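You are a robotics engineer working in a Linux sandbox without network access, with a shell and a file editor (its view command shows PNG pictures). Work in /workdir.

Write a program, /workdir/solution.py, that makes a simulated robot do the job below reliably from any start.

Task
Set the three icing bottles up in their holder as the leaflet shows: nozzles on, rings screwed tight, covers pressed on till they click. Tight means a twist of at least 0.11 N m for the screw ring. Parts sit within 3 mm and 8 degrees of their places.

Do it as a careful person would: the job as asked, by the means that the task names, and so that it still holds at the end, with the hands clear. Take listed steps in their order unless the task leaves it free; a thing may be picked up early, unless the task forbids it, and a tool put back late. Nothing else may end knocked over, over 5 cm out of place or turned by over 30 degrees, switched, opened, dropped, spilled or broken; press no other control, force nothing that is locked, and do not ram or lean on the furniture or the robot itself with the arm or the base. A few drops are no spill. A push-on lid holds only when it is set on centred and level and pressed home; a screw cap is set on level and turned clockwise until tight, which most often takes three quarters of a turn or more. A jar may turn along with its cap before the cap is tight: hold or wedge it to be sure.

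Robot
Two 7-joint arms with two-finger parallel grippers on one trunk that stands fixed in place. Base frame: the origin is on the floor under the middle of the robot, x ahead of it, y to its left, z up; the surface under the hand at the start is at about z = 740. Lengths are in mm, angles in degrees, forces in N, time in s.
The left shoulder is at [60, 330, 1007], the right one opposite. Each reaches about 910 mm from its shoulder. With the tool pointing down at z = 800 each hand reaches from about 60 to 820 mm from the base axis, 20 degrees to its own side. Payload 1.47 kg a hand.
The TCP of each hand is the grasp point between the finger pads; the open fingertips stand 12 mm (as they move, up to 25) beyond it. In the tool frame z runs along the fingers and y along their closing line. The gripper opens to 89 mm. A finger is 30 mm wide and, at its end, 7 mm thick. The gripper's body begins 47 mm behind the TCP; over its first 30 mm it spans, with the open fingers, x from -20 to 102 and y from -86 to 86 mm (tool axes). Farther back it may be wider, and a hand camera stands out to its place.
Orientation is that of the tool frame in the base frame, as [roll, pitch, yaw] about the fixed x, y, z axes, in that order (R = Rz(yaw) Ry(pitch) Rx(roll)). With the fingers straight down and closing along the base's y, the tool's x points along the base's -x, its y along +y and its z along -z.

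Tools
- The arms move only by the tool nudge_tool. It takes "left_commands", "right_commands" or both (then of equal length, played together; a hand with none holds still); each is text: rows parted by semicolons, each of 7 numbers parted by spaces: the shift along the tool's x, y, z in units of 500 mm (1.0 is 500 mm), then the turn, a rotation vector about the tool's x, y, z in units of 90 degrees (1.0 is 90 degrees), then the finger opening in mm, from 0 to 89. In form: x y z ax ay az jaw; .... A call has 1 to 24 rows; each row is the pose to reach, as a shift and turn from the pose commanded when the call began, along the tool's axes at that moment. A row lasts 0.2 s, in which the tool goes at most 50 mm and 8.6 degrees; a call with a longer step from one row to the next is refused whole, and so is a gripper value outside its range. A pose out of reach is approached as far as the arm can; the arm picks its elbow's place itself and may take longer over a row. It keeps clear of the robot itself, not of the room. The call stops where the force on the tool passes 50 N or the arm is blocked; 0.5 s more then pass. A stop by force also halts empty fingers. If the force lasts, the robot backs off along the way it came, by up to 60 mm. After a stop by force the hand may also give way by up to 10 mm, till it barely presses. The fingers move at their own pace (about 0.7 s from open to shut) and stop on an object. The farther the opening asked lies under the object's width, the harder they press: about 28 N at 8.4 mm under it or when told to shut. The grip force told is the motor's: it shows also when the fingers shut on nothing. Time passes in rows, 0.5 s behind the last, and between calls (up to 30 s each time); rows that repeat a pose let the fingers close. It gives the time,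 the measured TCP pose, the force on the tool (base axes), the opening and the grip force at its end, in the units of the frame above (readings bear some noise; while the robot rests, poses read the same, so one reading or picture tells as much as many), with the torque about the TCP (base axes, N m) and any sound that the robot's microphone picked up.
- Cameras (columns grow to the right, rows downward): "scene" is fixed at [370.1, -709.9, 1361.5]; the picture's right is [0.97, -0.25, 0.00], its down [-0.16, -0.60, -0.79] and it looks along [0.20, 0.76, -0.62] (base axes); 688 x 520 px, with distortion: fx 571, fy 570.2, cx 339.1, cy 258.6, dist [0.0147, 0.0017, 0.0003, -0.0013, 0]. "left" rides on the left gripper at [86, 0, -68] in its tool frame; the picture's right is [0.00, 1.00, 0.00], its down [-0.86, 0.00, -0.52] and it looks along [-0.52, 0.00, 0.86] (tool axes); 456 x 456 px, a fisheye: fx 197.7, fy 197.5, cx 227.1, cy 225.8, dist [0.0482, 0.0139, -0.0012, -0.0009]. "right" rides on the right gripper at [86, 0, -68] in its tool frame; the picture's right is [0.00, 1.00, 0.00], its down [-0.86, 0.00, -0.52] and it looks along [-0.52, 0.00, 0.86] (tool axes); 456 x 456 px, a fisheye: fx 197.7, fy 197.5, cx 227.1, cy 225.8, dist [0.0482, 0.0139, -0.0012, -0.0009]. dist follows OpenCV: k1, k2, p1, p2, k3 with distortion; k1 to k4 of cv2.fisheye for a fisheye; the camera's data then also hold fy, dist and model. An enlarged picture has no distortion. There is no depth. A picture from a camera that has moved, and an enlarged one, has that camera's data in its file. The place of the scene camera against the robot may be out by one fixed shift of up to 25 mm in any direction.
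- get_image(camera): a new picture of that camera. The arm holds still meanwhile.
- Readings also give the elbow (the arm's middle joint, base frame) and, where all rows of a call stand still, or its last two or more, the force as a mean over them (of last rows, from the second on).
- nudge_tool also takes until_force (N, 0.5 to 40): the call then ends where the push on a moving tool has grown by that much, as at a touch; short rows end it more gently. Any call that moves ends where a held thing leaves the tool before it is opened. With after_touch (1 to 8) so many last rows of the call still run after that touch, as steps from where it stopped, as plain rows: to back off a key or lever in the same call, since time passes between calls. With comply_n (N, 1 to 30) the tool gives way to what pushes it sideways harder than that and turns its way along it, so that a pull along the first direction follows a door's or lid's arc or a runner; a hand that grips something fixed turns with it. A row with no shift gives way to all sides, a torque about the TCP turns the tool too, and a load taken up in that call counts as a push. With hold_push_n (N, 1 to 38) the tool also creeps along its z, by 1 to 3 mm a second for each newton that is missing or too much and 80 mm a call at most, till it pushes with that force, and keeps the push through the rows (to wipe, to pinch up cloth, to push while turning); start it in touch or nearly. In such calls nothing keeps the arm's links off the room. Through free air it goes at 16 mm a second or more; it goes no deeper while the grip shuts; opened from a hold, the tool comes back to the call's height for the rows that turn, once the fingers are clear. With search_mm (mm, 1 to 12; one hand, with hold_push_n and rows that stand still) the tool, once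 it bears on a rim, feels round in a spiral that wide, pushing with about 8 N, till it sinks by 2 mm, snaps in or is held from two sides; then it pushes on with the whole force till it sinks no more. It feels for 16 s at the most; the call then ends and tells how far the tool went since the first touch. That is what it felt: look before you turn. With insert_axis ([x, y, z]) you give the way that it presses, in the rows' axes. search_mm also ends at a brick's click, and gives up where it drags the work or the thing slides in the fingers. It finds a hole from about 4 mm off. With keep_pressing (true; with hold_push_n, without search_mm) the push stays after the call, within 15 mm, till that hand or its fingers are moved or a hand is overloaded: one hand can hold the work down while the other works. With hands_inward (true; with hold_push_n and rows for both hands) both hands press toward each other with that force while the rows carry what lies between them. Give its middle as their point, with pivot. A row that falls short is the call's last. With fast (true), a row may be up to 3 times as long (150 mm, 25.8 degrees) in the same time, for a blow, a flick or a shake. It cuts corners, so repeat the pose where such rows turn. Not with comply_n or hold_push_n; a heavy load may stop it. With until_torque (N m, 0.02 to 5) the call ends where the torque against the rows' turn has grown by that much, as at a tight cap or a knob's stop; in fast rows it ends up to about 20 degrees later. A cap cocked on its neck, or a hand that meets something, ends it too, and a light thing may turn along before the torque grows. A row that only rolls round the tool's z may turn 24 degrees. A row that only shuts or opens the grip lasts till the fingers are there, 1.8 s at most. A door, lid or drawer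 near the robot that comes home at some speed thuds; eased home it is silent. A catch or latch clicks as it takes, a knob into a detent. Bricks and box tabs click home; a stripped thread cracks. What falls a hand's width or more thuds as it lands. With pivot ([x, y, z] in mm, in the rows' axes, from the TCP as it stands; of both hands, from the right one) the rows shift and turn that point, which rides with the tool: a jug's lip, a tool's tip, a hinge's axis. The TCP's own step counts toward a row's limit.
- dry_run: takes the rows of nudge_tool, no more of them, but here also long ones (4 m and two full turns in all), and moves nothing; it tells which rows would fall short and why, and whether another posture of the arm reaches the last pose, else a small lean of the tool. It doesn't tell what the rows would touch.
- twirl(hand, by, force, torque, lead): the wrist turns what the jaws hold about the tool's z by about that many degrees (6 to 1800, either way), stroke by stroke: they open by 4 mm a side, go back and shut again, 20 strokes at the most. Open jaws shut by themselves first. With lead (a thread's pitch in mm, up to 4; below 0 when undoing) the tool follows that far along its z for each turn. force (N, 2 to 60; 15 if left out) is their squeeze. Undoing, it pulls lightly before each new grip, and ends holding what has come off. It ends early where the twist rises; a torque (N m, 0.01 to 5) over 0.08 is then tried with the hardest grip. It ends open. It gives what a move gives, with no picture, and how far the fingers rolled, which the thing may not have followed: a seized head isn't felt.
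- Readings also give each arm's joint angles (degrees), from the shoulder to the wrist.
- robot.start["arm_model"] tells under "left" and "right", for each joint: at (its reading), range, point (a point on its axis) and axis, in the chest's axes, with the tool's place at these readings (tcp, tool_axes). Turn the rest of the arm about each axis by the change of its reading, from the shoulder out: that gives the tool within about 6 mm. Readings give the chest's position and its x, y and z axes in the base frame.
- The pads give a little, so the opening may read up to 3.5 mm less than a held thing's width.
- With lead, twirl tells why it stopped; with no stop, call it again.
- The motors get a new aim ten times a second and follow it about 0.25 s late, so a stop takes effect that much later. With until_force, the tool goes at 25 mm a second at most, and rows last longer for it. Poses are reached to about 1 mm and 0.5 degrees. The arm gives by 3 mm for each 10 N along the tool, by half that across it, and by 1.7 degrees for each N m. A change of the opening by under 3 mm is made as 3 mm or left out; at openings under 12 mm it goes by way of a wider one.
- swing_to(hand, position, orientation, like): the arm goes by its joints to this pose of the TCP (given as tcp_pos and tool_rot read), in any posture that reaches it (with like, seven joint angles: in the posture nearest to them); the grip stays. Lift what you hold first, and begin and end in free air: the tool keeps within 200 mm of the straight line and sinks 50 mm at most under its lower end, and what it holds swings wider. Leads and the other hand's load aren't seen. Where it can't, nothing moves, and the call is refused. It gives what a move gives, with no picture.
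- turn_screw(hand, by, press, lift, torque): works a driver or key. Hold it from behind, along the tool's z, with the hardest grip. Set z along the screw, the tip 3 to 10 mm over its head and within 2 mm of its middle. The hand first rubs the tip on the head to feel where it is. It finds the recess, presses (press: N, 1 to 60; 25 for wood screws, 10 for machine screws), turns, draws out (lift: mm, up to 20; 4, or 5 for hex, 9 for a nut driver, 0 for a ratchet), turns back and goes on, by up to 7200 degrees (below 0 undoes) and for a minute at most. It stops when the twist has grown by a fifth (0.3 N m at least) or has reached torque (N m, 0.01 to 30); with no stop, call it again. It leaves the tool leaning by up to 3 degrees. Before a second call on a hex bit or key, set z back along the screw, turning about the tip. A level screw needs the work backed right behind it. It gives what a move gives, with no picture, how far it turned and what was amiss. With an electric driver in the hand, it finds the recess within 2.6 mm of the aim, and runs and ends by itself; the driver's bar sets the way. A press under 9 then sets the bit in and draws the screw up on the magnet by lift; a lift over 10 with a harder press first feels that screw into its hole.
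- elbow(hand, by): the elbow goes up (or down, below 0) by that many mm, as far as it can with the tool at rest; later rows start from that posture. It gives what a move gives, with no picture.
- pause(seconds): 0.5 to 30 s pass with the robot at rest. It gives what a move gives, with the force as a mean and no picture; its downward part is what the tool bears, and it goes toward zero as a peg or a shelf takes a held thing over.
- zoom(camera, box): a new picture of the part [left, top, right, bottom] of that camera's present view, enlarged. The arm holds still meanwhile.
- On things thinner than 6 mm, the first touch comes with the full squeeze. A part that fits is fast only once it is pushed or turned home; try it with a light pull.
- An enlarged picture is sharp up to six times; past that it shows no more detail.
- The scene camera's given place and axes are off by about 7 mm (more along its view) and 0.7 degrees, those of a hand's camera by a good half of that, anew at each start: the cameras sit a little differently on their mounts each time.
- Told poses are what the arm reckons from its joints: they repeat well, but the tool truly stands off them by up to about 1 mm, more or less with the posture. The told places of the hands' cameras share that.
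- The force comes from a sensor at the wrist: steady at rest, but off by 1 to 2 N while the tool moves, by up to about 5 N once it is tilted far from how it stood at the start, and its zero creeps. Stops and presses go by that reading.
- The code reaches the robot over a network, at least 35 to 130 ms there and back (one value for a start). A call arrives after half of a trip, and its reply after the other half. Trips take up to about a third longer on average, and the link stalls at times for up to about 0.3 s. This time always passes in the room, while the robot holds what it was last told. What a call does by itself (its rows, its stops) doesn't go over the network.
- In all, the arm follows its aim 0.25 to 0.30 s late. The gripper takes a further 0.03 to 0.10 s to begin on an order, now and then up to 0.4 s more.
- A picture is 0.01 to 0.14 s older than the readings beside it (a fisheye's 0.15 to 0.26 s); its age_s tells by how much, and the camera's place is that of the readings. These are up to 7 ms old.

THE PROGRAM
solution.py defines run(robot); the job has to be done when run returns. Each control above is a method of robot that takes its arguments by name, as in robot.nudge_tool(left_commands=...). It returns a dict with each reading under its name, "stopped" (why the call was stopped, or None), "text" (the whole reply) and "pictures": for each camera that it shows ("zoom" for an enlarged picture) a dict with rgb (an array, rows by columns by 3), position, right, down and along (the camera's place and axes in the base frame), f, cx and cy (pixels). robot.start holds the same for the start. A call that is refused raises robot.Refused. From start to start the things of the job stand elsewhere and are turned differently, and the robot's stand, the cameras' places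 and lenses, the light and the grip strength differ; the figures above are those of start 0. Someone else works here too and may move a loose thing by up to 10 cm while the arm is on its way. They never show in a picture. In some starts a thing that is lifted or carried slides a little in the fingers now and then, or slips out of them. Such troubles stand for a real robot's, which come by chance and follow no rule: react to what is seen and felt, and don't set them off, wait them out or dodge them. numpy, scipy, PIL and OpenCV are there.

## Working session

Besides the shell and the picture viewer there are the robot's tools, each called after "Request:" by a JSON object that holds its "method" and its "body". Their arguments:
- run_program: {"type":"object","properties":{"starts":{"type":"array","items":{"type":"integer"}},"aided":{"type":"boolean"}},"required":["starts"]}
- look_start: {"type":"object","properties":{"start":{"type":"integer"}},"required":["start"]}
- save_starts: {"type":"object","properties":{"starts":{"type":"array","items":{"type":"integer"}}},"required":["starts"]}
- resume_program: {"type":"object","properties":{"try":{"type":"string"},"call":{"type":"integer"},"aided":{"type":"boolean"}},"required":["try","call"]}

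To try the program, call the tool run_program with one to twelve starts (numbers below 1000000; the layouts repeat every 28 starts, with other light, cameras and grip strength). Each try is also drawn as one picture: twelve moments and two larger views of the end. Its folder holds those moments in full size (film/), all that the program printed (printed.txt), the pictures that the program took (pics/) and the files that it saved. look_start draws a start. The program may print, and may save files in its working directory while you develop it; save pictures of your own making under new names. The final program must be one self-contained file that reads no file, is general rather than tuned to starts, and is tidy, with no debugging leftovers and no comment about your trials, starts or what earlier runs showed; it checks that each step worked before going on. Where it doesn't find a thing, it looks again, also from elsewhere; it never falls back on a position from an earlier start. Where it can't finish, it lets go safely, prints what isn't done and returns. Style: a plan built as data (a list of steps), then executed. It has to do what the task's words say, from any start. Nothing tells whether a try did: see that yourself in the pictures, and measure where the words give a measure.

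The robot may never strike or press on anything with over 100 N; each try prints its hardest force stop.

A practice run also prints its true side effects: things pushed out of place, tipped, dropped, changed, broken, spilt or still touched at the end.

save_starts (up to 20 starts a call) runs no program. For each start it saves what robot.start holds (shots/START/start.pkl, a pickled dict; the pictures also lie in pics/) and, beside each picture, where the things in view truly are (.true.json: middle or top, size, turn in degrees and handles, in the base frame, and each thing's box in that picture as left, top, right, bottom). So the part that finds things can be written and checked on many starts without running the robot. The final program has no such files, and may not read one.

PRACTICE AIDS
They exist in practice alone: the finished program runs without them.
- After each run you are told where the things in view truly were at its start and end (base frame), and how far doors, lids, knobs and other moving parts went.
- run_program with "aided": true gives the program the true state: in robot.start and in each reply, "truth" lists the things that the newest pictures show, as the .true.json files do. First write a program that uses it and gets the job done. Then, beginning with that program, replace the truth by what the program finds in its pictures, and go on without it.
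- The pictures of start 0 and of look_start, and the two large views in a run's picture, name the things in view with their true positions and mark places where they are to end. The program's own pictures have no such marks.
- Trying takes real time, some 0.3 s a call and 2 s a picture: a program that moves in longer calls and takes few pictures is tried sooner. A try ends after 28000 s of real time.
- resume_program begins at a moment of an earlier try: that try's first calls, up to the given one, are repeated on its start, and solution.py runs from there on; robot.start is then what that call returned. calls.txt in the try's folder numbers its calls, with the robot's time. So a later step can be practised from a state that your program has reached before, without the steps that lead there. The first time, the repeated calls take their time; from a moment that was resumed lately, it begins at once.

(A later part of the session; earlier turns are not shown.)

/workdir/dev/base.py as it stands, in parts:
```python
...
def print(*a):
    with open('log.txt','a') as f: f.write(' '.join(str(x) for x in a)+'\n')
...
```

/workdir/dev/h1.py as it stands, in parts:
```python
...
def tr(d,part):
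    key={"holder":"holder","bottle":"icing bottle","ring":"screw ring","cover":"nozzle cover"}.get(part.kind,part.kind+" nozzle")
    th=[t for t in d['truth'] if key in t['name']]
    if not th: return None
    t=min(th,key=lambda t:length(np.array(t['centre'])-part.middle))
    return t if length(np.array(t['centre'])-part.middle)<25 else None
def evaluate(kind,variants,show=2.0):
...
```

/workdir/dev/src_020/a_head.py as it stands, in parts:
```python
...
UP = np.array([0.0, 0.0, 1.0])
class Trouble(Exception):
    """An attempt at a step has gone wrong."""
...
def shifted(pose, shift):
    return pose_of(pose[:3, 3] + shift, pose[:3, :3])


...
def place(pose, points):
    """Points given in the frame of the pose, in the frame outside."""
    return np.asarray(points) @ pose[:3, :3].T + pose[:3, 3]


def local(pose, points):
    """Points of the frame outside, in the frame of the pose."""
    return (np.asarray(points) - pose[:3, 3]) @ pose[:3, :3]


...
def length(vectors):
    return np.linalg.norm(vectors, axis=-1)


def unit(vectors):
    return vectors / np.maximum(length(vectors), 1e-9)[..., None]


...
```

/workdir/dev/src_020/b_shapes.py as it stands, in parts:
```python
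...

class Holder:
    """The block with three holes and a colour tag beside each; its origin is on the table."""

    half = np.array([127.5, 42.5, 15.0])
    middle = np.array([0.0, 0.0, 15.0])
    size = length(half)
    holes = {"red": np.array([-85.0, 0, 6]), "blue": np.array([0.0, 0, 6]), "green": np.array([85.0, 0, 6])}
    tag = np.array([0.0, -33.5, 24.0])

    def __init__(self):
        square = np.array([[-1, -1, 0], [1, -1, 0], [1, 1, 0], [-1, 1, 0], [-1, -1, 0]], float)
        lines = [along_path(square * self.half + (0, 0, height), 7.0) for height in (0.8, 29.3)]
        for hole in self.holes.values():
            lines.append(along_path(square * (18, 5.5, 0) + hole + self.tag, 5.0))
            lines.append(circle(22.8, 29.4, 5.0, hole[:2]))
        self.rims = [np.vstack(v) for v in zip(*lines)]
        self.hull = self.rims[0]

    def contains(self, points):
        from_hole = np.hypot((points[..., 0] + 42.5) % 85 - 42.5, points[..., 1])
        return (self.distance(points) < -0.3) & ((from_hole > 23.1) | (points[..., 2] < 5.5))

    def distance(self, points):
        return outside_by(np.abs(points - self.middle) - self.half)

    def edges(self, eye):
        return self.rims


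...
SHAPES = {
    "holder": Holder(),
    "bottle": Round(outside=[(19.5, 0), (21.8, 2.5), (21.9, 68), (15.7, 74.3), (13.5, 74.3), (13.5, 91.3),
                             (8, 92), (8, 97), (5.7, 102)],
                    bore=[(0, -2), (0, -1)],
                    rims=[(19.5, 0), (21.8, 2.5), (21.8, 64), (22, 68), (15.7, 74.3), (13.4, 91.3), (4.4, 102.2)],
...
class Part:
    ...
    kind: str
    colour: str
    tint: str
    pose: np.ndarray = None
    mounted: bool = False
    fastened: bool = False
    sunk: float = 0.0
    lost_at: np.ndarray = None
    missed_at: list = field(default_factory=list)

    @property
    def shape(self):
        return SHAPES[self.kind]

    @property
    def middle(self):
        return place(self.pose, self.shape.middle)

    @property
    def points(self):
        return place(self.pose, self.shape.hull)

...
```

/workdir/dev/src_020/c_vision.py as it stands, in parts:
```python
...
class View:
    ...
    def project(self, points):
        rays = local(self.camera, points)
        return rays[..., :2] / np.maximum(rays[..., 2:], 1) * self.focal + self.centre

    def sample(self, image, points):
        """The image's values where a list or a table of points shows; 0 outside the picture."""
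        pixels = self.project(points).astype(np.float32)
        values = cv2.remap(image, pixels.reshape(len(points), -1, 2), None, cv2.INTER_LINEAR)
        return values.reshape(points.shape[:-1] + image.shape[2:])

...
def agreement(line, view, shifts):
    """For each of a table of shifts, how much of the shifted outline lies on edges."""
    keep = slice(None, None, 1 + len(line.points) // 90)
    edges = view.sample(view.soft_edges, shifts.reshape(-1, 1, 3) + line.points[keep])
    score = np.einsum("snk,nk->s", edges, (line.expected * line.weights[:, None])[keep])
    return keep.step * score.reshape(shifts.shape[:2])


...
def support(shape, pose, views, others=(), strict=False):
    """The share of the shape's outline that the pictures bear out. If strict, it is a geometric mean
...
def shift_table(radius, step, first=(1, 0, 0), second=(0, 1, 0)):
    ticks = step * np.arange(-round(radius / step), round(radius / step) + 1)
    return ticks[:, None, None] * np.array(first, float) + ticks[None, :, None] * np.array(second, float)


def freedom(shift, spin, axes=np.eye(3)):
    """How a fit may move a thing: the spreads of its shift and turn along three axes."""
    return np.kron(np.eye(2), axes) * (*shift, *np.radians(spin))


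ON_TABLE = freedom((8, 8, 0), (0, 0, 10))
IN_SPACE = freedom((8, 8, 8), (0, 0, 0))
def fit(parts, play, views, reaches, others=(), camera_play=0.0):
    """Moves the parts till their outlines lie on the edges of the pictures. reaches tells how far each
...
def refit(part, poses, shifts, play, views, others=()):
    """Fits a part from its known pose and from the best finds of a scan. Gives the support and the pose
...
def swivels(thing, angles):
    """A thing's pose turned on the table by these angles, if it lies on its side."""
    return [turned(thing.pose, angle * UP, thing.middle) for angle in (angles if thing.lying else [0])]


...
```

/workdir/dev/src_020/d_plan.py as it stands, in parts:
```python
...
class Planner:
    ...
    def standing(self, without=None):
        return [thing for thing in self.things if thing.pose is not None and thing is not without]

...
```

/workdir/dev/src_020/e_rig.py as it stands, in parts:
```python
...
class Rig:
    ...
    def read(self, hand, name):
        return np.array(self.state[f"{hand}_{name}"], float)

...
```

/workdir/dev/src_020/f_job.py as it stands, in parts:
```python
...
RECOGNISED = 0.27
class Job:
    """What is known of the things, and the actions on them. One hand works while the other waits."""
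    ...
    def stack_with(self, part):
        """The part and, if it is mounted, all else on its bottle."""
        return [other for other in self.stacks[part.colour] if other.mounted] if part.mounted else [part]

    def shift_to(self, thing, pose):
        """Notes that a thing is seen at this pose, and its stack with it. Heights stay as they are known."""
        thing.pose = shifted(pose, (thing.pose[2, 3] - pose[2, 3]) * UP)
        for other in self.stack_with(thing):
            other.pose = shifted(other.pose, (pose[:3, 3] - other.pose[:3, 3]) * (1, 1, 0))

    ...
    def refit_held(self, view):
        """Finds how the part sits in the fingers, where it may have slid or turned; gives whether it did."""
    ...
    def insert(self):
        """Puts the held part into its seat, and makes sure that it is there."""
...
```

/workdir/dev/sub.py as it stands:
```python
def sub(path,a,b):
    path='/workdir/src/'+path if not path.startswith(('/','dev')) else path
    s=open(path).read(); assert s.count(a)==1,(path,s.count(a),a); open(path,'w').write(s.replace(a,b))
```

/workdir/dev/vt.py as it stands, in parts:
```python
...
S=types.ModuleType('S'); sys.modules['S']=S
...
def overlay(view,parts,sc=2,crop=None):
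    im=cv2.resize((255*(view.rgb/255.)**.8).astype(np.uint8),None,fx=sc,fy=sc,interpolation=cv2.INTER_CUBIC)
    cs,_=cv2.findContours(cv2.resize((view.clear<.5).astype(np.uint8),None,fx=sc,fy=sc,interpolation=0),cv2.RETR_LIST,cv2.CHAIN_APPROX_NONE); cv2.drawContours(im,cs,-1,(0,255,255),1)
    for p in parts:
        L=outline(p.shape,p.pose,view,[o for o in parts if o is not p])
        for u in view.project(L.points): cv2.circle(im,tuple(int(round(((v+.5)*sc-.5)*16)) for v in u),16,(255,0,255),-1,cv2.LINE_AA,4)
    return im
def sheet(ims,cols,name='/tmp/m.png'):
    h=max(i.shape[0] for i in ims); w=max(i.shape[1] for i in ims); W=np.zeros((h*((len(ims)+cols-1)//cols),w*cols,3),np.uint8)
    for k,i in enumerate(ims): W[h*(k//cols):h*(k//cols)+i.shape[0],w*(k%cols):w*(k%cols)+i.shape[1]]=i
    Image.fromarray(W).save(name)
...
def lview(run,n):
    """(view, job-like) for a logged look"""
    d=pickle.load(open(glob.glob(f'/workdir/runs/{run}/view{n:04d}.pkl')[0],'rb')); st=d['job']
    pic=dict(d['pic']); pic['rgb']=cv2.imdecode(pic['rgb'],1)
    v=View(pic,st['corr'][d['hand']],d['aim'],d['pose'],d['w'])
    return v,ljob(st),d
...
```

View /workdir/runs/020_start28/film.png

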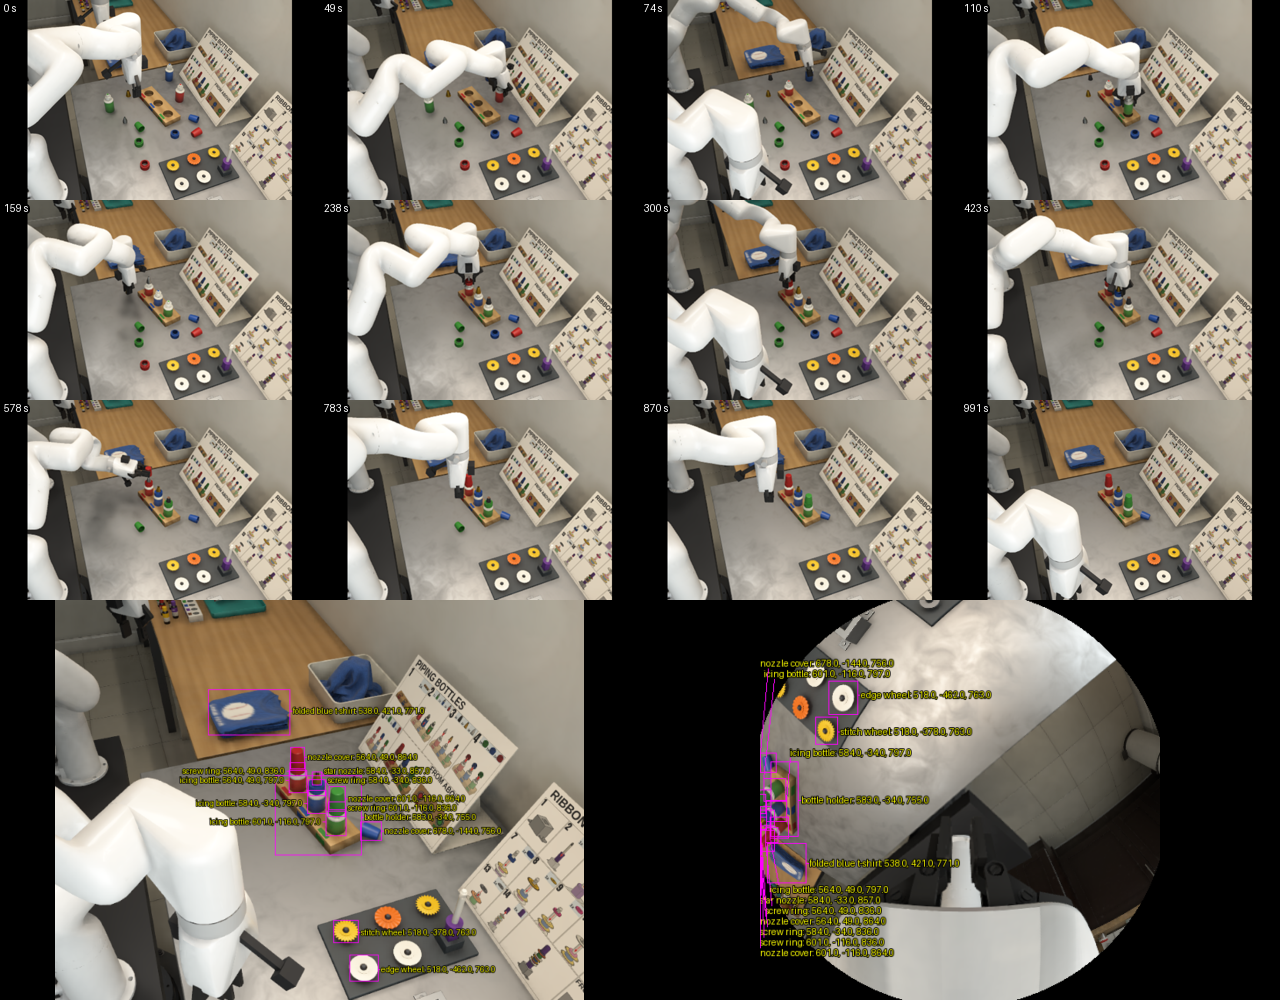

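```bash
cd /workdir; for r in 020_start26 020_start27 020_start52; do grep -B3 -m1 "REFUSED" runs/$r/log.txt | sed -E 's/F= .* q=/q=/; s/, /,/g; s/([0-9]\.[0-9])[0-9]+/\1/g' | cut -c1-260; echo; done; grep -c REFUSED runs/01[89]*/log.txt | grep -v ":0"; python3 dev/rep.py 020 | grep -v "TROUBLE screw\|high by\|TROUBLE press\|no arm can" | cut -c1-260 | grep -v "^ twist"
```

```text
  #656 940.0 nudge l n=4 d=[63.8,1.3,-91.5] a=[0.0,-0.0,0.0] j=52  p= [816.2,93.8,970.7] [179.3,-34.9,-59.4] q= [-4,63,43,41,-13,60,-45]  
  -> sweep(green ring) left cost=11 lean=35 angle=90
  reach(green ring) 
    REFUSED swing_to it found no way there; nothing moved {'hand': 'left','position': [815.6,88.4,970.6],'orientation': [180.0,-35.0,29.9],'like': [26.2,67.3,-5.0,22.4,-24.8,70.4,59.3]}

    carry(39.0) 
      -> low_way(red cover) None
      #370 571.1 nudge r n=6 d=[-1.1,1.1,-202.2] a=[0.0,0.0,-0.0] j=0  p= [733.8,-184.4,968.6] [179.8,0.1,-19.4] q= [12,62,-1,22,1,97,32]  
      REFUSED swing_to it found no way there; nothing moved {'hand': 'right','position': [609.9,-31.6,1021.1],'orientation': [-7.6,-84.3,-52.6],'like': [4.4,57.8,0.1,59.1,83.2,114.9,-116.5]}

  take(green bottle) 
    reach(green bottle) 
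      park() 
        REFUSED swing_to it found no way there; nothing moved {'hand': 'left','position': [269.9,539.9,1010.0],'orientation': [180.0,0.0,45.0],'like': [-44.9,-35.9,0.0,141.7,0.0,74.2,0.0]}

runs/019_start22/log.txt:1
##### 020_start13 END calls=479 sim=734 real=1838
 gaps -0.3 1.1 -0.2 -0.2 0.3 -0.8 0.9 0.6 0.3 -0.7 1.5 -2.1 -0.1 | costs 3 3 4 9 5 7 7 7 5 15* 10 12 16 | Fside 8
 weak ['#80 refind round nozzle 0.37']
   #56 mount(blue bottle) refit_held() sup=0.56 moved=[-0.1, -1.1, -16.8] tool=[0.7, 0.5, 16.8] turn=[-0.2, 0.1, 0.0] err=[-0.2, -0.1, 1.0] ttilt=0
   #207 screw(red ring) STOP stopped in row 2 (left hand): the torque grew by the amount asked; the commanded pose is n 
   PRESS == press(red cover) [call 395, t=612]
##### 020_start24 END calls=467 sim=711 real=1791
 gaps -0.9 -0.3 0.5 -0.7 0.1 1.7 0.7 0.7 -0.1 1.9 -0.6 1.3 9.2 -0.6 | costs 5 4 3 6 8 5 5 6 7 19* 10 22 11 | Fside 7
 weak ['#46 refind round nozzle 0.29', '#82 refind round nozzle 0.35', '#427 refind green ring 0.3']
   #367 mount(red cover) refit_held() sup=0.68 moved=[0.5, 4.9, 2.2] tool=[4.5, 0.3, -2.9] turn=[0.1, 0.7, 0.2] err=[-0.4, 3.9, 1.7] ttilt=96
   #429 mount(green cover) feel_in()
   #430 mount(green cover) STOP stopped in row 2 (left hand): it sank and bears again, or is held from two sides; the comm 
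   #432 mount(green cover) refit_held() sup=0.51 moved=[0.4, 0.1, 1.3] tool=[1.1, 0.2, -1.3] turn=[0.1, 4.5, 0.6] err=[1.8, -0.3, 2.1] ttilt=5
##### 020_start25 END calls=463 sim=703 real=1843
 gaps -0.1 -0.5 -1.0 -0.5 -0.6 -0.6 0.1 3.3 0.6 -1.1 -0.5 -0.2 | costs 3 3 5 6 6 5 7 10 7 10 26 12 | Fside 8
 weak ['#81 refind round nozzle 0.35']
   #224 mount(blue ring) feel_in()
##### 020_start26 END calls=921 sim=1281 real=3312
 gaps 0.2 -1.6 -0.2 0.3 0.4 0.2 0.7 0.3 3.7 -0.4 | costs 3 6 11 8 7 12 7 7 8 11 11 | Fside 6
 weak ['#278 refind blue ring 0.37', '#323 refind blue ring 0.36']
   #134 TROUBLE mount(red ring):  refind(red ring) the red ring is not where it was 0.07
   #515 mount(green ring) feel_in()
   #656 screw(green ring) REFUSED swing_to it found no way there; nothing moved {'hand': 'left', 'position': [815.6330306623554, 88.49603039691235, 970.6923752504481], 'orienta
##### 020_start27 END calls=649 sim=974 real=2622
 gaps 0.2 -0.7 0.0 -0.5 1.3 -0.1 1.0 0.8 0.7 -1.6 5.7 -0.6 3.3 | costs 4 3 5 6 5 7 8 6 9 21 11 12 11 | Fside 8
 weak ['#63 refind round nozzle 0.37', '#416 refind red ring 0.3', '#425 sits red cover True 0.37', '#456 sits red cover True 0.35', '#487 sits red cover True 0.29', '#518 sits red cover True 0.31', '#549 sits red cover True 0.31', '#580 sits red cover True 0.
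   #217 screw(red ring) STOP stopped in row 2 (right hand): the torque grew by the amount asked; the commanded pose is  
   #358 screw(green ring) STOP stopped in row 2 (left hand): the torque grew by the amount asked; the commanded pose is n 
   #369 mount(red cover) -> low_way(red cover) None
   #370 mount(red cover) REFUSED swing_to it found no way there; nothing moved {'hand': 'right', 'position': [609.9148737209747, -31.665041656832294, 1021.1082684128265], 'ori
   #370 TROUBLE mount(red cover):  carry(39.0) swing_to was refused: it found no way there; nothing moved 
   #370 take_stock() -> low_way(red cover) None
   #418 mount(red cover) feel_in()
   PRESS == press(red cover) [call 425, t=663]
   PRESS == press(red cover) [call 456, t=700]
   PRESS == press(red cover) [call 487, t=739]
   PRESS == press(red cover) [call 518, t=778]
   PRESS == press(red cover) [call 549, t=817]
   #617 mount(green cover) feel_in()
##### 020_start28 END calls=657 sim=991 real=2633
 gaps 0.8 0.2 0.3 -0.2 0.3 -0.2 2.5 0.6 0.2 -1.1 -0.5 | costs 5 5 3 5 5 8 6 6 5 10 14 10 | Fside 8
 weak ['#64 refind round nozzle 0.32', '#64 refind green ring 0.36', '#82 refind round nozzle 0.34']
   #148 mount(red ring) feel_in()
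   #383 mount(blue cover) STOP stopped in row 5 (right hand): the held thing left the tool; the commanded pose is now the 
   #383 TROUBLE mount(blue cover):  carry(39.0) the blue cover is not in the fingers as it should be 
##### 020_start29 END calls=470 sim=705 real=1847
 gaps -0.3 -0.2 -0.2 -0.4 -1.2 -0.8 -0.7 0.4 0.0 -1.4 -1.0 -0.7 | costs 5 4 8 6 14 6 7 6 14 11 11 15 | Fside 10
 weak ['#28 refind round nozzle 0.35', '#80 refind round nozzle 0.31']
##### 020_start30 END calls=505 sim=740 real=2026
 gaps 0.5 0.2 0.4 -0.9 -0.6 0.0 1.0 1.5 -0.4 -1.0 -1.4 -0.5 | costs 5 5 5 5 6 6 7 8 6 5 14 19 12 | Fside 6
 weak ['#63 refind round nozzle 0.34', '#80 refind round nozzle 0.36']
   #116 TROUBLE mount(grass nozzle):  refind(grass nozzle) the grass nozzle is not where it was 0.04
   #331 screw(blue ring) STOP stopped in row 2 (left hand): the torque grew by the amount asked; the commanded pose is n 
   #431 mount(red cover) refit_held() sup=0.51 moved=[1.2, -0.8, 3.2] tool=[-3.3, -0.7, 0.6] turn=[0.1, -0.0, -1.1] err=[2.5, -0.7, 0.8] ttilt=1
##### 020_start31 END calls=479 sim=724 real=1839
 gaps 0.9 0.6 -0.1 0.0 0.9 -0.2 1.4 1.3 0.9 -0.9 0.4 0.9 | costs 4 3 4 5 8 8 11 10 8 5 18 11 11 | Fside 7
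 weak ['#64 refind green cover 0.33', '#82 refind round nozzle 0.34']
   #136 TROUBLE mount(red ring):  refind(red ring) the red ring is not where it was 0.05
##### 020_start41 END calls=525 sim=806 real=2131
 gaps -0.2 0.1 -0.1 -0.4 0.4 -0.2 0.4 3.0 3.1 -0.4 0.0 -1.7 -1.5 | costs 3 3 4 9 5 7 7 9 7 5 14* 10 13 16 | Fside 7
   #73 mount(green bottle) refit_held() sup=0.59 moved=[0.0, 0.9, -5.3] tool=[-0.7, -0.5, 5.3] turn=[-0.0, -0.0, -0.0] err=[0.7, 0.7, -0.4] ttilt=0
   #140 mount(red ring) STOP stopped in row 14 (right hand): the held thing left the tool; the commanded pose is now th 
   #140 TROUBLE mount(red ring):  carry(52.0) the red ring is not in the fingers as it should be 
   #276 mount(blue ring) feel_in()
   #355 mount(green ring) feel_in()
##### 020_start52 END calls=498 sim=751 real=2027
 gaps 0.6 1.2 0.9 -0.8 -0.6 0.8 2.2 1.0 0.5 -0.3 0.1 0.3 1.2 | costs 5 4 3 3 6 8 5 5 6 7 17* 10 23 11 | Fside 7
 weak ['#46 refind round nozzle 0.3', '#106 refind round nozzle 0.37']
   #61 mount(green bottle) REFUSED swing_to it found no way there; nothing moved {'hand': 'left', 'position': [269.968, 539.924, 1010.0], 'orientation': [180.0, 0.0, 45.0], 'lik
   #61 TROUBLE mount(green bottle):  park() swing_to was refused: it found no way there; nothing moved 
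   #171 mount(red ring) feel_in()
   #388 screw(green ring) STOP stopped in row 2 (right hand): the torque grew by the amount asked; the commanded pose is  
##### 020_start54 END calls=888 sim=1232 real=3067
 gaps 0.1 -0.2 20.8 -0.7 0.7 0.5 0.8 0.6 1.0 -2.4 | costs 3 6 11 8 7 12 12 7 8 12 11 | Fside 7
 weak ['#83 refind round nozzle 0.32', '#321 refind blue ring 0.37', '#366 refind blue ring 0.37']
   #75 mount(green bottle) feel_in()
   #119 TROUBLE mount(grass nozzle):  refind(grass nozzle) the grass nozzle is not where it was 0.63
```

```bash
cd /workdir; grep -B12 -m1 "REFUSED" runs/020_start52/log.txt | grep "#\|REF" | tail -4 | sed -E 's/F= .* q=/q=/; s/, /,/g; s/([0-9]\.[0-9])[0-9]+/\1/g' | cut -c1-220;  grep -A8 -m1 "REFUSED" runs/020_start52/log.txt | grep "#" | sed -E 's/F= .* q=/q=/; s/, /,/g; s/([0-9]\.[0-9])[0-9]+/\1/g' | cut -c1-220; echo; grep -B6 -m1 "REFUSED" runs/019_start22/log.txt | grep "#\|REF" | sed -E 's/F= .* q=/q=/; s/, /,/g; s/([0-9]\.[0-9])[0-9]+/\1/g' | cut -c1-220; cat dev/heldset.py dev/h1.py
```

```text
      #59 88.4 nudge l n=1 d=[0.0,-0.0,0.0] a=[-0.0,-0.0,0.0] j=58  p= [595.0,-23.6,813.1] [-180.0,-0.4,-75.0] q= [25,43,11,82,-9,56,-37]  
      #60 89.8 nudge l n=4 d=[0.9,0.0,-127.7] a=[-0.0,0.0,0.0] j=58  p= [593.7,-23.4,940.1] [179.9,-0.4,-75.1] q= [25,36,12,72,-7,73,-38]  
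    #61 look l r=96 px=0.4 age=0.2
        REFUSED swing_to it found no way there; nothing moved {'hand': 'left','position': [269.9,539.9,1010.0],'orientation': [180.0,0.0,45.0],'like': [-44.9,-35.9,0.0,141.7,0.0,74.2,0.0]}
    #62 93.9 swing l to=[398.1,230.5,1030.0] like=[16,-25,0,130,0,74,-144]  p= [398.1,230.2,1029.6] [180.0,0.2,-159.9] q= [18,-25,-1,130,-1,74,-143]  

    #383 look r r=47 px=0.2 age=0.2
      #384 575.5 nudge r n=6 d=[0.4,0.0,-202.2] a=[0.0,0.0,-0.0] j=0  p= [744.7,-239.2,968.4] [180.0,-0.1,-46.4] q= [9,62,-7,21,6,97,53]  
      REFUSED swing_to it found no way there; nothing moved {'hand': 'right','position': [656.3,74.3,1022.6],'orientation': [4.1,-84.0,145.8],'like': [53.7,49.7,-0.0,72.7,-98.3,87.8,122.5]}
"""index of logged views taken for refit_held: (run, n, kind, in_insert)"""
import re,glob,pickle,os
out=[]
for f in sorted(glob.glob('/workdir/runs/0[12][0-9]_start*/log.txt')):
    run=f.split('/')[-2]
    if run[:3]<'018': continue
    L=open(f).read().splitlines(); part=None
    for i,l in enumerate(L):
        m=re.match(r'== mount\((.*?)\)',l)
        if m: part=m.group(1)
        if '-> refit_held' in l:
            n=int(re.search(r'#(\d+) look',L[i-1]).group(1))
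            out.append((run,n,part,'refind(' in L[i+1],'r=70' in L[i-1]))
pickle.dump(out,open('/workdir/dev/heldset.pkl','wb')); print(len(out))
from collections import Counter; print(Counter((o[2].split()[-1],o[4]) for o in out))
"""h1.py kind variant... : errors of refit_held / refind over the logged insert views"""
import sys; sys.path.insert(0,'/workdir/dev')
from vt import *
import copy
def tr(d,part):
    key={"holder":"holder","bottle":"icing bottle","ring":"screw ring","cover":"nozzle cover"}.get(part.kind,part.kind+" nozzle")
    th=[t for t in d['truth'] if key in t['name']]
    if not th: return None
    t=min(th,key=lambda t:length(np.array(t['centre'])-part.middle))
    return t if length(np.array(t['centre'])-part.middle)<25 else None
def evaluate(kind,variants,show=2.0):
    H=[h for h in pickle.load(open('/workdir/dev/heldset.pkl','rb')) if kind in h[2] and h[4]]
    res={k:[] for k in variants}
    for run,n,*_ in H:
        v,job,d=lview(run,n)
        for name,setup in variants.items():
            setup(); job=ljob(d['job']); p=job.held; t=tr(d,p)
            bottle,_,ring,_=job.stacks[p.colour]; base={"bottle":job.holder,"cover":ring}.get(p.kind,bottle)
            tb=tr(d,base)
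            if t is None or tb is None: continue
            before=p.pose
            try:
                job.refit_held(v); s=support(p.shape,p.pose,[v]); hi=job.refind(base,v,14)
            except Trouble as e: print(name,run,n,e); continue
            e=p.middle-t['centre']; eb=base.middle-tb['centre']+hi*UP
            ray=unit((base.middle-v.eye)*(1,1,0))
            res[name].append((run,n,length((e-eb)[:2]),(e-eb)[2],tilt_of(p.pose)-t['tilt'],s,length(p.pose[:3,3]-before[:3,3]),length(e[:2]),length(eb[:2]),e@ray,eb@ray,(e-eb)@np.cross(UP,ray),local(p.pose,v.eye)[2]))
    for name,r in res.items():
        a=np.array([x[2:] for x in r]); print(f"{name:12s} n={len(a)} rel xy med {np.median(a[:,0]):.2f} p90 {np.percentile(a[:,0],90):.2f} max {a[:,0].max():.2f} | z sd {a[:,1].std():.2f} | tilt err rms {np.sqrt((a[:,2]**2).mean()):.2f} | sup {a[:,3].mean():.2f} min {a[:,3].min():.2f} | moved med {np.median(a[:,4]):.2f} | held xy {a[:,5].mean():.2f} base xy {a[:,6].mean():.2f}")
        for m in (a[:,10]<0,a[:,10]>=0):
            if m.any(): print(f'     {m.sum()} along: held {a[m,7].mean():.2f}/{a[m,7].std():.2f} base {a[m,8].mean():.2f}/{a[m,8].std():.2f} rel {(a[m,7]-a[m,8]).mean():.2f}/{(a[m,7]-a[m,8]).std():.2f} across {a[m,9].mean():.2f}/{a[m,9].std():.2f}')
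        print('    ',' '.join(f"{x[0][1:3]}s{x[0][9:]}:{x[1]}={x[2]:.1f}" for x in r if x[2]>show))
    return res
```

```bash
cd /workdir
python3 dev/heldset.py; python3 - <<'E'
import sys; sys.path.insert(0,'dev')
from sub import sub
sub('b_shapes.py','''class Holder:
''','''class Pile:
    """Parts that stand on one another, as one shape in the frame of one of them."""

    def __init__(self, parts, frame):
        self.pieces = [(part.shape, local(frame.pose, part.pose[:3, 3])) for part in parts]
        hull = np.vstack([shape.hull + origin for shape, origin in self.pieces])
        self.middle = (hull.min(0) + hull.max(0)) / 2
        self.size = length(hull - self.middle).max()

    def contains(self, points):
        return np.any([shape.contains(points - origin) for shape, origin in self.pieces], 0)

    def edges(self, eye):
        edges = [(*shape.edges(eye - origin), origin) for shape, origin in self.pieces]
        return np.vstack([points + origin for points, _, origin in edges]), np.vstack([edge[1] for edge in edges])


class Holder:
''')
sub('b_shapes.py','''    missed_at: list = field(default_factory=list)

    @property
    def shape(self):
        return SHAPES[self.kind]
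''','''    missed_at: list = field(default_factory=list)
    shape: object = None

    def __post_init__(self):
        self.shape = self.shape or SHAPES[self.kind]
''')
E
cat > /tmp/t.py <<'E'
import sys; sys.path.insert(0,'/workdir/dev')
from h1 import *
old=Job.refind
def mk(free,play=None):
    def refind(self, thing, view, allowed=7, least=RECOGNISED):
        ray = unit(thing.middle - view.eye)
        from_side, across = thing.mounted and ray[2] > -0.5, unit(np.cross(ray, UP))
        stack=self.stack_with(thing)
        whole=replace(thing,shape=Pile(stack,thing)) if thing.mounted else thing
        score, pose = refit(whole, swivels(thing, range(-16, 17, 8)),
                            shift_table(allowed + 7, 1, across, UP if from_side else np.cross(UP, across)),
                            IN_SPACE if from_side else (play if thing.fastened else ON_TABLE), [view], [o for o in self.planner.standing() if o not in stack])
        shift = place(pose, thing.shape.middle) - thing.middle
        SC.append(score)
        if score < least or length(shift) > allowed: raise Trouble(f"{score}")
        self.shift_to(thing, pose)
        return shift[2]
    return lambda: setattr(Job,'refind',refind)
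SC=[]
k=sys.argv[1]
V={'old':lambda:setattr(Job,'refind',old),'pile':mk(1,IN_SPACE)}
if k=='cover': V.update({'pile flat':mk(0,ON_TABLE),'pile z1':mk(0,freedom((8,8,.3),(0,0,0)))})
evaluate(k,V); print(np.percentile(SC,[0,5,50]))
E
export OMP_NUM_THREADS=1 OPENBLAS_NUM_THREADS=1; (timeout 560 python3 /tmp/t.py ring > /tmp/pa.txt 2>&1 &) ; timeout 560 python3 /tmp/t.py cover; cat /tmp/pa.txt
```

```text
408
Counter({('cover', True): 100, ('bottle', True): 97, ('nozzle', True): 97, ('ring', True): 97, ('cover', False): 16, ('nozzle', False): 1})
old          n=100 rel xy med 0.93 p90 1.91 max 6.28 | z sd 1.01 | tilt err rms 0.61 | sup 0.52 min 0.41 | moved med 1.04 | held xy 1.44 base xy 1.65
     67 along: held 1.13/0.89 base 0.74/1.20 rel 0.39/0.76 across -0.05/0.62
     33 along: held 1.08/0.83 base 1.46/1.55 rel -0.37/1.61 across -0.12/0.69
     18s4:541=2.1 18s5:369=2.3 19s12:548=2.2 19s12:663=2.0 20s13:386=2.2 20s24:427=4.8 20s27:416=6.3 20s28:365=2.1
pile         n=100 rel xy med 0.94 p90 1.79 max 3.92 | z sd 0.98 | tilt err rms 0.61 | sup 0.52 min 0.41 | moved med 1.04 | held xy 1.44 base xy 1.81
     67 along: held 1.13/0.89 base 0.87/1.27 rel 0.26/0.92 across -0.01/0.72
     33 along: held 1.08/0.83 base 2.06/0.91 rel -0.98/0.64 across -0.20/0.73
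     18s10:446=2.3 18s4:541=2.0 18s5:369=2.5 18s6:432=3.7 19s12:548=3.9 20s13:386=2.5
pile flat    n=100 rel xy med 1.07 p90 2.28 max 3.92 | z sd 1.65 | tilt err rms 0.61 | sup 0.52 min 0.41 | moved med 1.04 | held xy 1.44 base xy 2.02
     67 along: held 1.13/0.89 base 0.87/1.27 rel 0.26/0.92 across -0.01/0.72
     33 along: held 1.08/0.83 base 2.75/1.10 rel -1.67/0.68 across -0.19/0.75
     18s10:446=2.5 18s4:490=2.7 18s4:541=2.0 18s5:369=2.5 18s5:407=2.3 18s6:403=2.6 18s6:432=3.7 18s9:409=2.1 19s12:548=3.9 20s13:442=2.2 20s25:429=2.5 20s31:402=2.4 20s52:442=3.7 20s52:463=2.0 20s54:752=3.1
pile z1      n=100 rel xy med 1.07 p90 2.11 max 3.92 | z sd 1.55 | tilt err rms 0.61 | sup 0.52 min 0.41 | moved med 1.04 | held xy 1.44 base xy 1.99
     67 along: held 1.13/0.89 base 0.87/1.27 rel 0.26/0.92 across -0.01/0.72
     33 along: held 1.08/0.83 base 2.67/1.07 rel -1.59/0.64 across -0.19/0.74
     18s10:446=2.4 18s4:490=2.5 18s4:541=2.0 18s5:369=2.5 18s5:407=2.3 18s6:403=2.5 18s6:432=3.7 19s12:548=3.9 20s13:442=2.1 20s25:429=2.3 20s31:402=2.1 20s52:442=3.6 20s54:752=3.0
[0.30250699 0.34794086 0.49641392]
old          n=97 rel xy med 0.59 p90 1.18 max 1.87 | z sd 0.45 | tilt err rms 0.51 | sup 0.53 min 0.47 | moved med 0.68 | held xy 1.16 base xy 1.19
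     97 along: held -0.72/1.01 base -0.67/1.00 rel -0.05/0.57 across -0.03/0.55
     
pile         n=97 rel xy med 0.58 p90 1.21 max 1.89 | z sd 0.45 | tilt err rms 0.51 | sup 0.53 min 0.47 | moved med 0.68 | held xy 1.16 base xy 1.20
     97 along: held -0.72/1.01 base -0.66/1.00 rel -0.05/0.57 across -0.05/0.56
     
[0.43994449 0.46970935 0.53329943]
```

```bash
cd /workdir; cat > /tmp/t2.py <<'E'
import sys; sys.path.insert(0,'/workdir/dev')
sys.argv=sys.argv[:1]
exec(open('/tmp/t.py').read().split('k=sys.argv')[0])
mk(1,IN_SPACE)()
ims=[]
for run,n in [('018_start6',432),('019_start12',548),('020_start27',416),('020_start13',386)]:
    v,job,d=lview(run,n); p=job.held; ring=job.stacks[p.colour][2]; b=ring.middle-tr(d,ring)['centre']
    job.refit_held(v); hi=job.refind(ring,v,14); print(run,SC[-1],hi,b,ring.middle-tr(d,ring)['centre'],p.middle-tr(d,p)['centre'],unit(ring.middle-v.eye))
    for q in job.stack_with(ring): q.pose=shifted(q.pose,hi*UP)
    im=overlay(v,job.planner.standing(),2); c=(v.project(ring.middle)*2).astype(int); x=np.clip(c[0]-170,0,572); y=np.clip(c[1]-330,0,352)
    ims.append(im[y:y+560,x:x+340])
sheet(ims,4)
E
python3 /tmp/t2.py
```

```text
018_start6 0.3685106358034613 0.0007869187541018619 [-0.09843126  1.15401346  0.00647485] [-1.80762971 -3.05496055  0.00647485] [ 1.30293754 -1.08782984 -1.7253058 ] [ 0.93370351 -0.32740568  0.14492506]
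019_start12 0.33294028976258594 0.2960212095018733 [-1.58102533  1.7465767   0.        ] [-1.32163184  2.32903947  0.        ] [ 1.29009946 -0.58955371  0.86492068] [ 0.70022517 -0.69960404  0.14226348]
020_start27 0.5115287827217673 1.381269689347505 [0.31734758 1.64169615 0.        ] [ 1.17196989 -2.05070339  0.        ] [ 0.73120665 -1.42964189  1.30745642] [-0.08933561 -0.39943588 -0.91239801]
020_start13 0.44281905055122656 -1.3386917916236598 [0.27727521 0.78824996 0.        ] [3.03595678 2.22491359 0.        ] [ 1.30117716  0.47444091 -0.75861463] [ 0.35329169  0.383331   -0.85337115]
```

View /tmp/m.png

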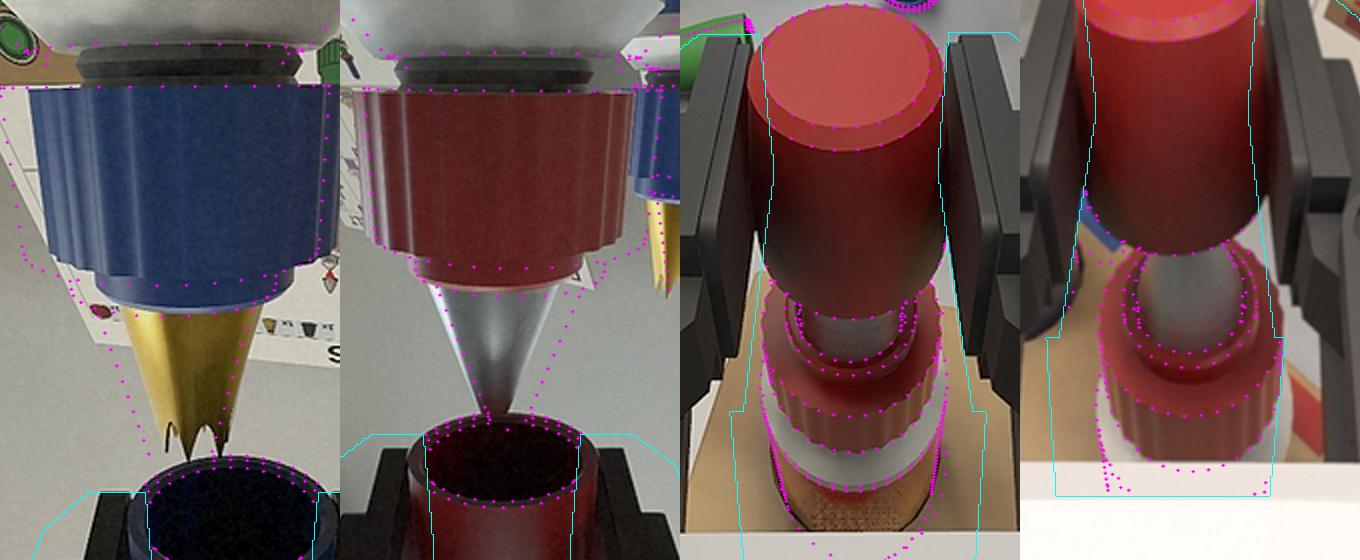

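```bash
cd /workdir; cat > /tmp/t.py <<'E'
import sys; sys.path.insert(0,'/workdir/dev')
from h1 import *
old=Job.refind
def agree(npts):
    def agreement(line, view, shifts):
        keep = slice(None, None, 1 + len(line.points) // npts)
        edges = view.sample(view.soft_edges, shifts.reshape(-1, 1, 3) + line.points[keep])
        score = np.einsum("snk,nk->s", edges, (line.expected * line.weights[:, None])[keep])
        return keep.step * score.reshape(shifts.shape[:2])
    return agreement
def mk(depths,npts):
    def refind(self, thing, view, allowed=7, least=RECOGNISED):
        ray = unit(thing.middle - view.eye)
        from_side, across = thing.mounted and ray[2] > -0.5, unit(np.cross(ray, UP))
        stack=self.stack_with(thing)
        whole=replace(thing,shape=Pile(stack,thing)) if thing.mounted else thing
        free=from_side or thing.fastened
        poses=[shifted(thing.pose,d*ray) for d in depths] if free else swivels(thing, range(-16, 17, 8))
        score, pose = refit(whole, poses,
                            shift_table(allowed + 7, 1, across, UP if from_side else np.cross(UP, across)),
                            IN_SPACE if free else ON_TABLE, [view], [o for o in self.planner.standing() if o not in stack])
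        shift = place(pose, thing.shape.middle) - thing.middle
        SC.append(score)
        if score < least or length(shift) > allowed: raise Trouble(f"{score}")
        self.shift_to(thing, pose)
        return shift[2]
    def setup(): Job.refind=refind; S.agreement=agree(npts)
    return setup
SC=[]
k=sys.argv[1]
V={'a':{'depths':mk((-4,-1.5,1.5,4),90)},'b':{'pts':mk((0,),400),'both':mk((-3,0,3),400)}}[sys.argv[2]]
t=time.time(); evaluate(k,V); print(np.percentile(SC,[0,5,50]),time.time()-t)
E
export OMP_NUM_THREADS=1 OPENBLAS_NUM_THREADS=1; (timeout 560 python3 /tmp/t.py cover a > /tmp/pa.txt 2>&1 &) ; timeout 560 python3 /tmp/t.py cover b; cat /tmp/pa.txt
```

```text
pts          n=100 rel xy med 0.94 p90 1.79 max 3.92 | z sd 0.99 | tilt err rms 0.61 | sup 0.52 min 0.41 | moved med 1.04 | held xy 1.44 base xy 1.80
     67 along: held 1.13/0.89 base 0.90/1.26 rel 0.23/0.89 across -0.01/0.74
     33 along: held 1.08/0.83 base 2.00/0.86 rel -0.91/0.59 across -0.07/0.79
     18s4:541=2.0 18s5:369=2.5 18s6:403=2.2 18s6:432=3.2 19s12:548=3.9 20s13:386=2.1
both         n=100 rel xy med 0.94 p90 1.79 max 3.47 | z sd 0.96 | tilt err rms 0.61 | sup 0.52 min 0.41 | moved med 1.04 | held xy 1.44 base xy 1.79
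     67 along: held 1.13/0.89 base 0.95/1.19 rel 0.18/0.76 across 0.03/0.80
     33 along: held 1.08/0.83 base 1.98/0.87 rel -0.90/0.62 across -0.07/0.79
     18s4:541=2.1 18s5:369=2.5 18s6:403=2.1 18s6:432=3.5 19s12:548=2.5 20s13:386=2.3
[0.33294029 0.36577148 0.49999665] 70.32059025764465
depths       n=100 rel xy med 0.93 p90 1.76 max 2.74 | z sd 0.99 | tilt err rms 0.61 | sup 0.52 min 0.41 | moved med 1.04 | held xy 1.44 base xy 1.73
     67 along: held 1.13/0.89 base 0.94/1.19 rel 0.19/0.77 across -0.02/0.68
     33 along: held 1.08/0.83 base 2.02/0.75 rel -0.93/0.59 across -0.00/0.74
     18s4:541=2.1 18s5:369=2.7 18s6:403=2.1 19s12:548=2.5 20s13:386=2.3
[0.36142359 0.37707979 0.50022926] 43.04295635223389
```

```bash
cd /workdir; python3 - <<'E'
s=open('/tmp/t.py').read()
s=s.replace("def mk(depths,npts):","def mk(depths,npts,fine=None):")
s=s.replace("        shift = place(pose, thing.shape.middle) - thing.middle\n","""        if fine:
            alone=replace(thing,pose=pose); oth=[replace(o,pose=shifted(o.pose,(pose[:3,3]-thing.pose[:3,3])*(o in stack))) for o in self.planner.standing(thing)]
            fit([alone],fine,[view],(0.5,0.3,0.3),oth); pose=alone.pose
        shift = place(pose, thing.shape.middle) - thing.middle
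""")
s=s.replace("V={'a':{'depths':mk((-4,-1.5,1.5,4),90)},'b':{'pts':mk((0,),400),'both':mk((-3,0,3),400)}}","D=np.arange(-4.5,5,1.5);V={'a':{'7':mk(D,90),'7 fine8':mk(D,90,IN_SPACE)},'b':{'7 fine1':mk(D,90,freedom((1,1,1),(0,0,0))),'7 400':mk(D,400)}}")
open('/tmp/t.py','w').write(s)
E
export OMP_NUM_THREADS=1 OPENBLAS_NUM_THREADS=1; (timeout 560 python3 /tmp/t.py cover a > /tmp/pa.txt 2>&1 &) ; timeout 560 python3 /tmp/t.py cover b; sleep 5; cat /tmp/pa.txt
```

```text
Traceback (most recent call last):
  File "/tmp/t.py", line 35, in <module>
    t=time.time(); evaluate(k,V); print(np.percentile(SC,[0,5,50]),time.time()-t)
                   ~~~~~~~~^^^^^
  File "/workdir/dev/h1.py", line 23, in evaluate
    job.refit_held(v); s=support(p.shape,p.pose,[v]); hi=job.refind(base,v,14)
                                                         ~~~~~~~~~~^^^^^^^^^^^
  File "/tmp/t.py", line 22, in refind
    if fine:
       ^^^^
ValueError: The truth value of an array with more than one element is ambiguous. Use a.any() or a.all()Traceback (most recent call last):
  File "/tmp/t.py", line 35, in <module>
    t=time.time(); evaluate(k,V); print(np.percentile(SC,[0,5,50]),time.time()-t)
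                   ~~~~~~~~^^^^^
  File "/workdir/dev/h1.py", line 23, in evaluate
    job.refit_held(v); s=support(p.shape,p.pose,[v]); hi=job.refind(base,v,14)
                                                         ~~~~~~~~~~^^^^^^^^^^^
  File "/tmp/t.py", line 22, in refind
    if fine:
       ^^^^
ValueError: The truth value of an array with more than one element is ambiguous. Use a.any() or a.all()
```

```bash
cd /workdir; sed -i 's/        if fine:/        if fine is not None:/' /tmp/t.py
export OMP_NUM_THREADS=1 OPENBLAS_NUM_THREADS=1; (timeout 560 python3 /tmp/t.py cover a > /tmp/pa.txt 2>&1 &) ; timeout 560 python3 /tmp/t.py cover b; sleep 5; cat /tmp/pa.txt
```

```text
7 fine1      n=100 rel xy med 0.88 p90 1.74 max 2.49 | z sd 0.92 | tilt err rms 0.61 | sup 0.52 min 0.41 | moved med 1.04 | held xy 1.44 base xy 1.69
     67 along: held 1.13/0.88 base 0.84/1.18 rel 0.29/0.72 across -0.00/0.68
     33 along: held 1.08/0.83 base 1.86/0.84 rel -0.78/0.61 across -0.08/0.75
     18s4:541=2.1 18s5:369=2.3 19s12:548=2.5 20s13:386=2.2
7 400        n=100 rel xy med 0.93 p90 1.79 max 3.73 | z sd 0.96 | tilt err rms 0.61 | sup 0.52 min 0.41 | moved med 1.04 | held xy 1.44 base xy 1.79
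     67 along: held 1.13/0.89 base 0.97/1.21 rel 0.16/0.78 across 0.03/0.81
     33 along: held 1.08/0.83 base 1.97/0.86 rel -0.89/0.62 across -0.07/0.79
     18s4:541=2.1 18s5:369=2.6 18s6:403=2.1 18s6:432=3.7 19s12:548=2.5 20s13:386=2.3
[0.35161689 0.37699244 0.50024947] 100.78620672225952
7            n=100 rel xy med 0.93 p90 1.78 max 2.57 | z sd 0.98 | tilt err rms 0.61 | sup 0.52 min 0.41 | moved med 1.04 | held xy 1.44 base xy 1.76
     67 along: held 1.13/0.89 base 0.95/1.18 rel 0.18/0.77 across -0.02/0.69
     33 along: held 1.08/0.83 base 1.99/0.88 rel -0.90/0.61 across -0.07/0.79
     18s4:541=2.1 18s5:369=2.6 18s6:403=2.1 19s12:548=2.5 20s13:386=2.3
7 fine8      n=100 rel xy med 0.90 p90 1.69 max 2.48 | z sd 0.90 | tilt err rms 0.61 | sup 0.52 min 0.41 | moved med 1.04 | held xy 1.44 base xy 1.66
     67 along: held 1.13/0.88 base 0.82/1.19 rel 0.31/0.73 across -0.00/0.68
     33 along: held 1.08/0.83 base 1.78/0.83 rel -0.69/0.63 across -0.08/0.75
     18s4:541=2.1 18s5:369=2.3 19s12:548=2.5 20s13:386=2.2 20s28:365=2.1
[0.35161689 0.37699244 0.50024947] 98.65175247192383
```

```bash
cd /workdir; cat > /tmp/t2.py <<'E'
import sys; sys.path.insert(0,'/workdir/dev')
from h1 import *
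for run,n in [('018_start6',432),('019_start12',548),('020_start27',416),('020_start24',427),('018_start5',369)]:
    v,job,d=lview(run,n); p=job.held; ring=job.stacks[p.colour][2]; t=np.array(tr(d,ring)['centre'])
    job.refit_held(v); eh=p.middle-tr(d,p)['centre']; stack=job.stack_with(ring); oth=[o for o in job.planner.standing() if o not in stack]
    ray=unit(ring.middle-v.eye); ac=unit(np.cross(ray,UP)); up=np.cross(ac,ray); sol={}
    for a in range(-5,6):
      for dd in (-3,0,3):
       for u in (-1.5,1.5):
        w=replace(ring,shape=Pile(stack,ring),pose=shifted(ring.pose,a*ac+dd*ray+u*up)); fit([w],IN_SPACE,[v],(2,1,.5,.3,.3),oth)
        e=place(w.pose,ring.shape.middle)-t-eh; k=tuple(np.round([e@ac,e@ray,e@up]).astype(int).tolist()); s=support(w.shape,w.pose,[v],oth); sol.setdefault(k,[]).append(s)
    print(run,n,[(k,len(x),round(float(max(x)),2)) for k,x in sorted(sol.items(),key=lambda kv:-max(kv[1]))[:7]])
E
python3 /tmp/t2.py
```

```text
018_start6 432 [((0, 0, 2), 3, 0.41), ((3, 1, 2), 1, 0.4), ((3, 0, 2), 2, 0.4), ((1, 1, 2), 1, 0.39), ((3, -3, 2), 2, 0.37), ((3, -1, 2), 1, 0.36), ((0, -1, 1), 2, 0.36)]
019_start12 548 [((2, 1, 0), 2, 0.47), ((2, 0, -1), 2, 0.4), ((1, 1, 0), 1, 0.38), ((1, 0, 0), 1, 0.36), ((3, 0, 0), 1, 0.36), ((1, -1, 0), 1, 0.35), ((3, -1, -1), 1, 0.34)]
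020_start27 416 [((-1, 2, 0), 5, 0.5), ((0, 1, 0), 2, 0.46), ((0, 2, 0), 1, 0.45), ((-1, 2, -1), 1, 0.4), ((-1, 1, -1), 1, 0.37), ((-2, -6, 0), 1, 0.31), ((-1, -2, 0), 1, 0.31)]
020_start24 427 [((1, 1, -5), 1, 0.3), ((1, 2, -5), 2, 0.29), ((2, -2, -5), 1, 0.29), ((-1, 5, -8), 3, 0.29), ((1, -2, -7), 1, 0.28), ((1, -4, -7), 1, 0.28), ((-1, 4, -8), 1, 0.28)]
018_start5 369 [((-2, -2, 2), 12, 0.52), ((-2, -1, 2), 2, 0.5), ((-3, 3, 2), 1, 0.35), ((-2, -5, 1), 2, 0.35), ((-2, -5, 0), 4, 0.34), ((-2, -3, 1), 1, 0.33), ((-1, -6, 2), 1, 0.33)]
```

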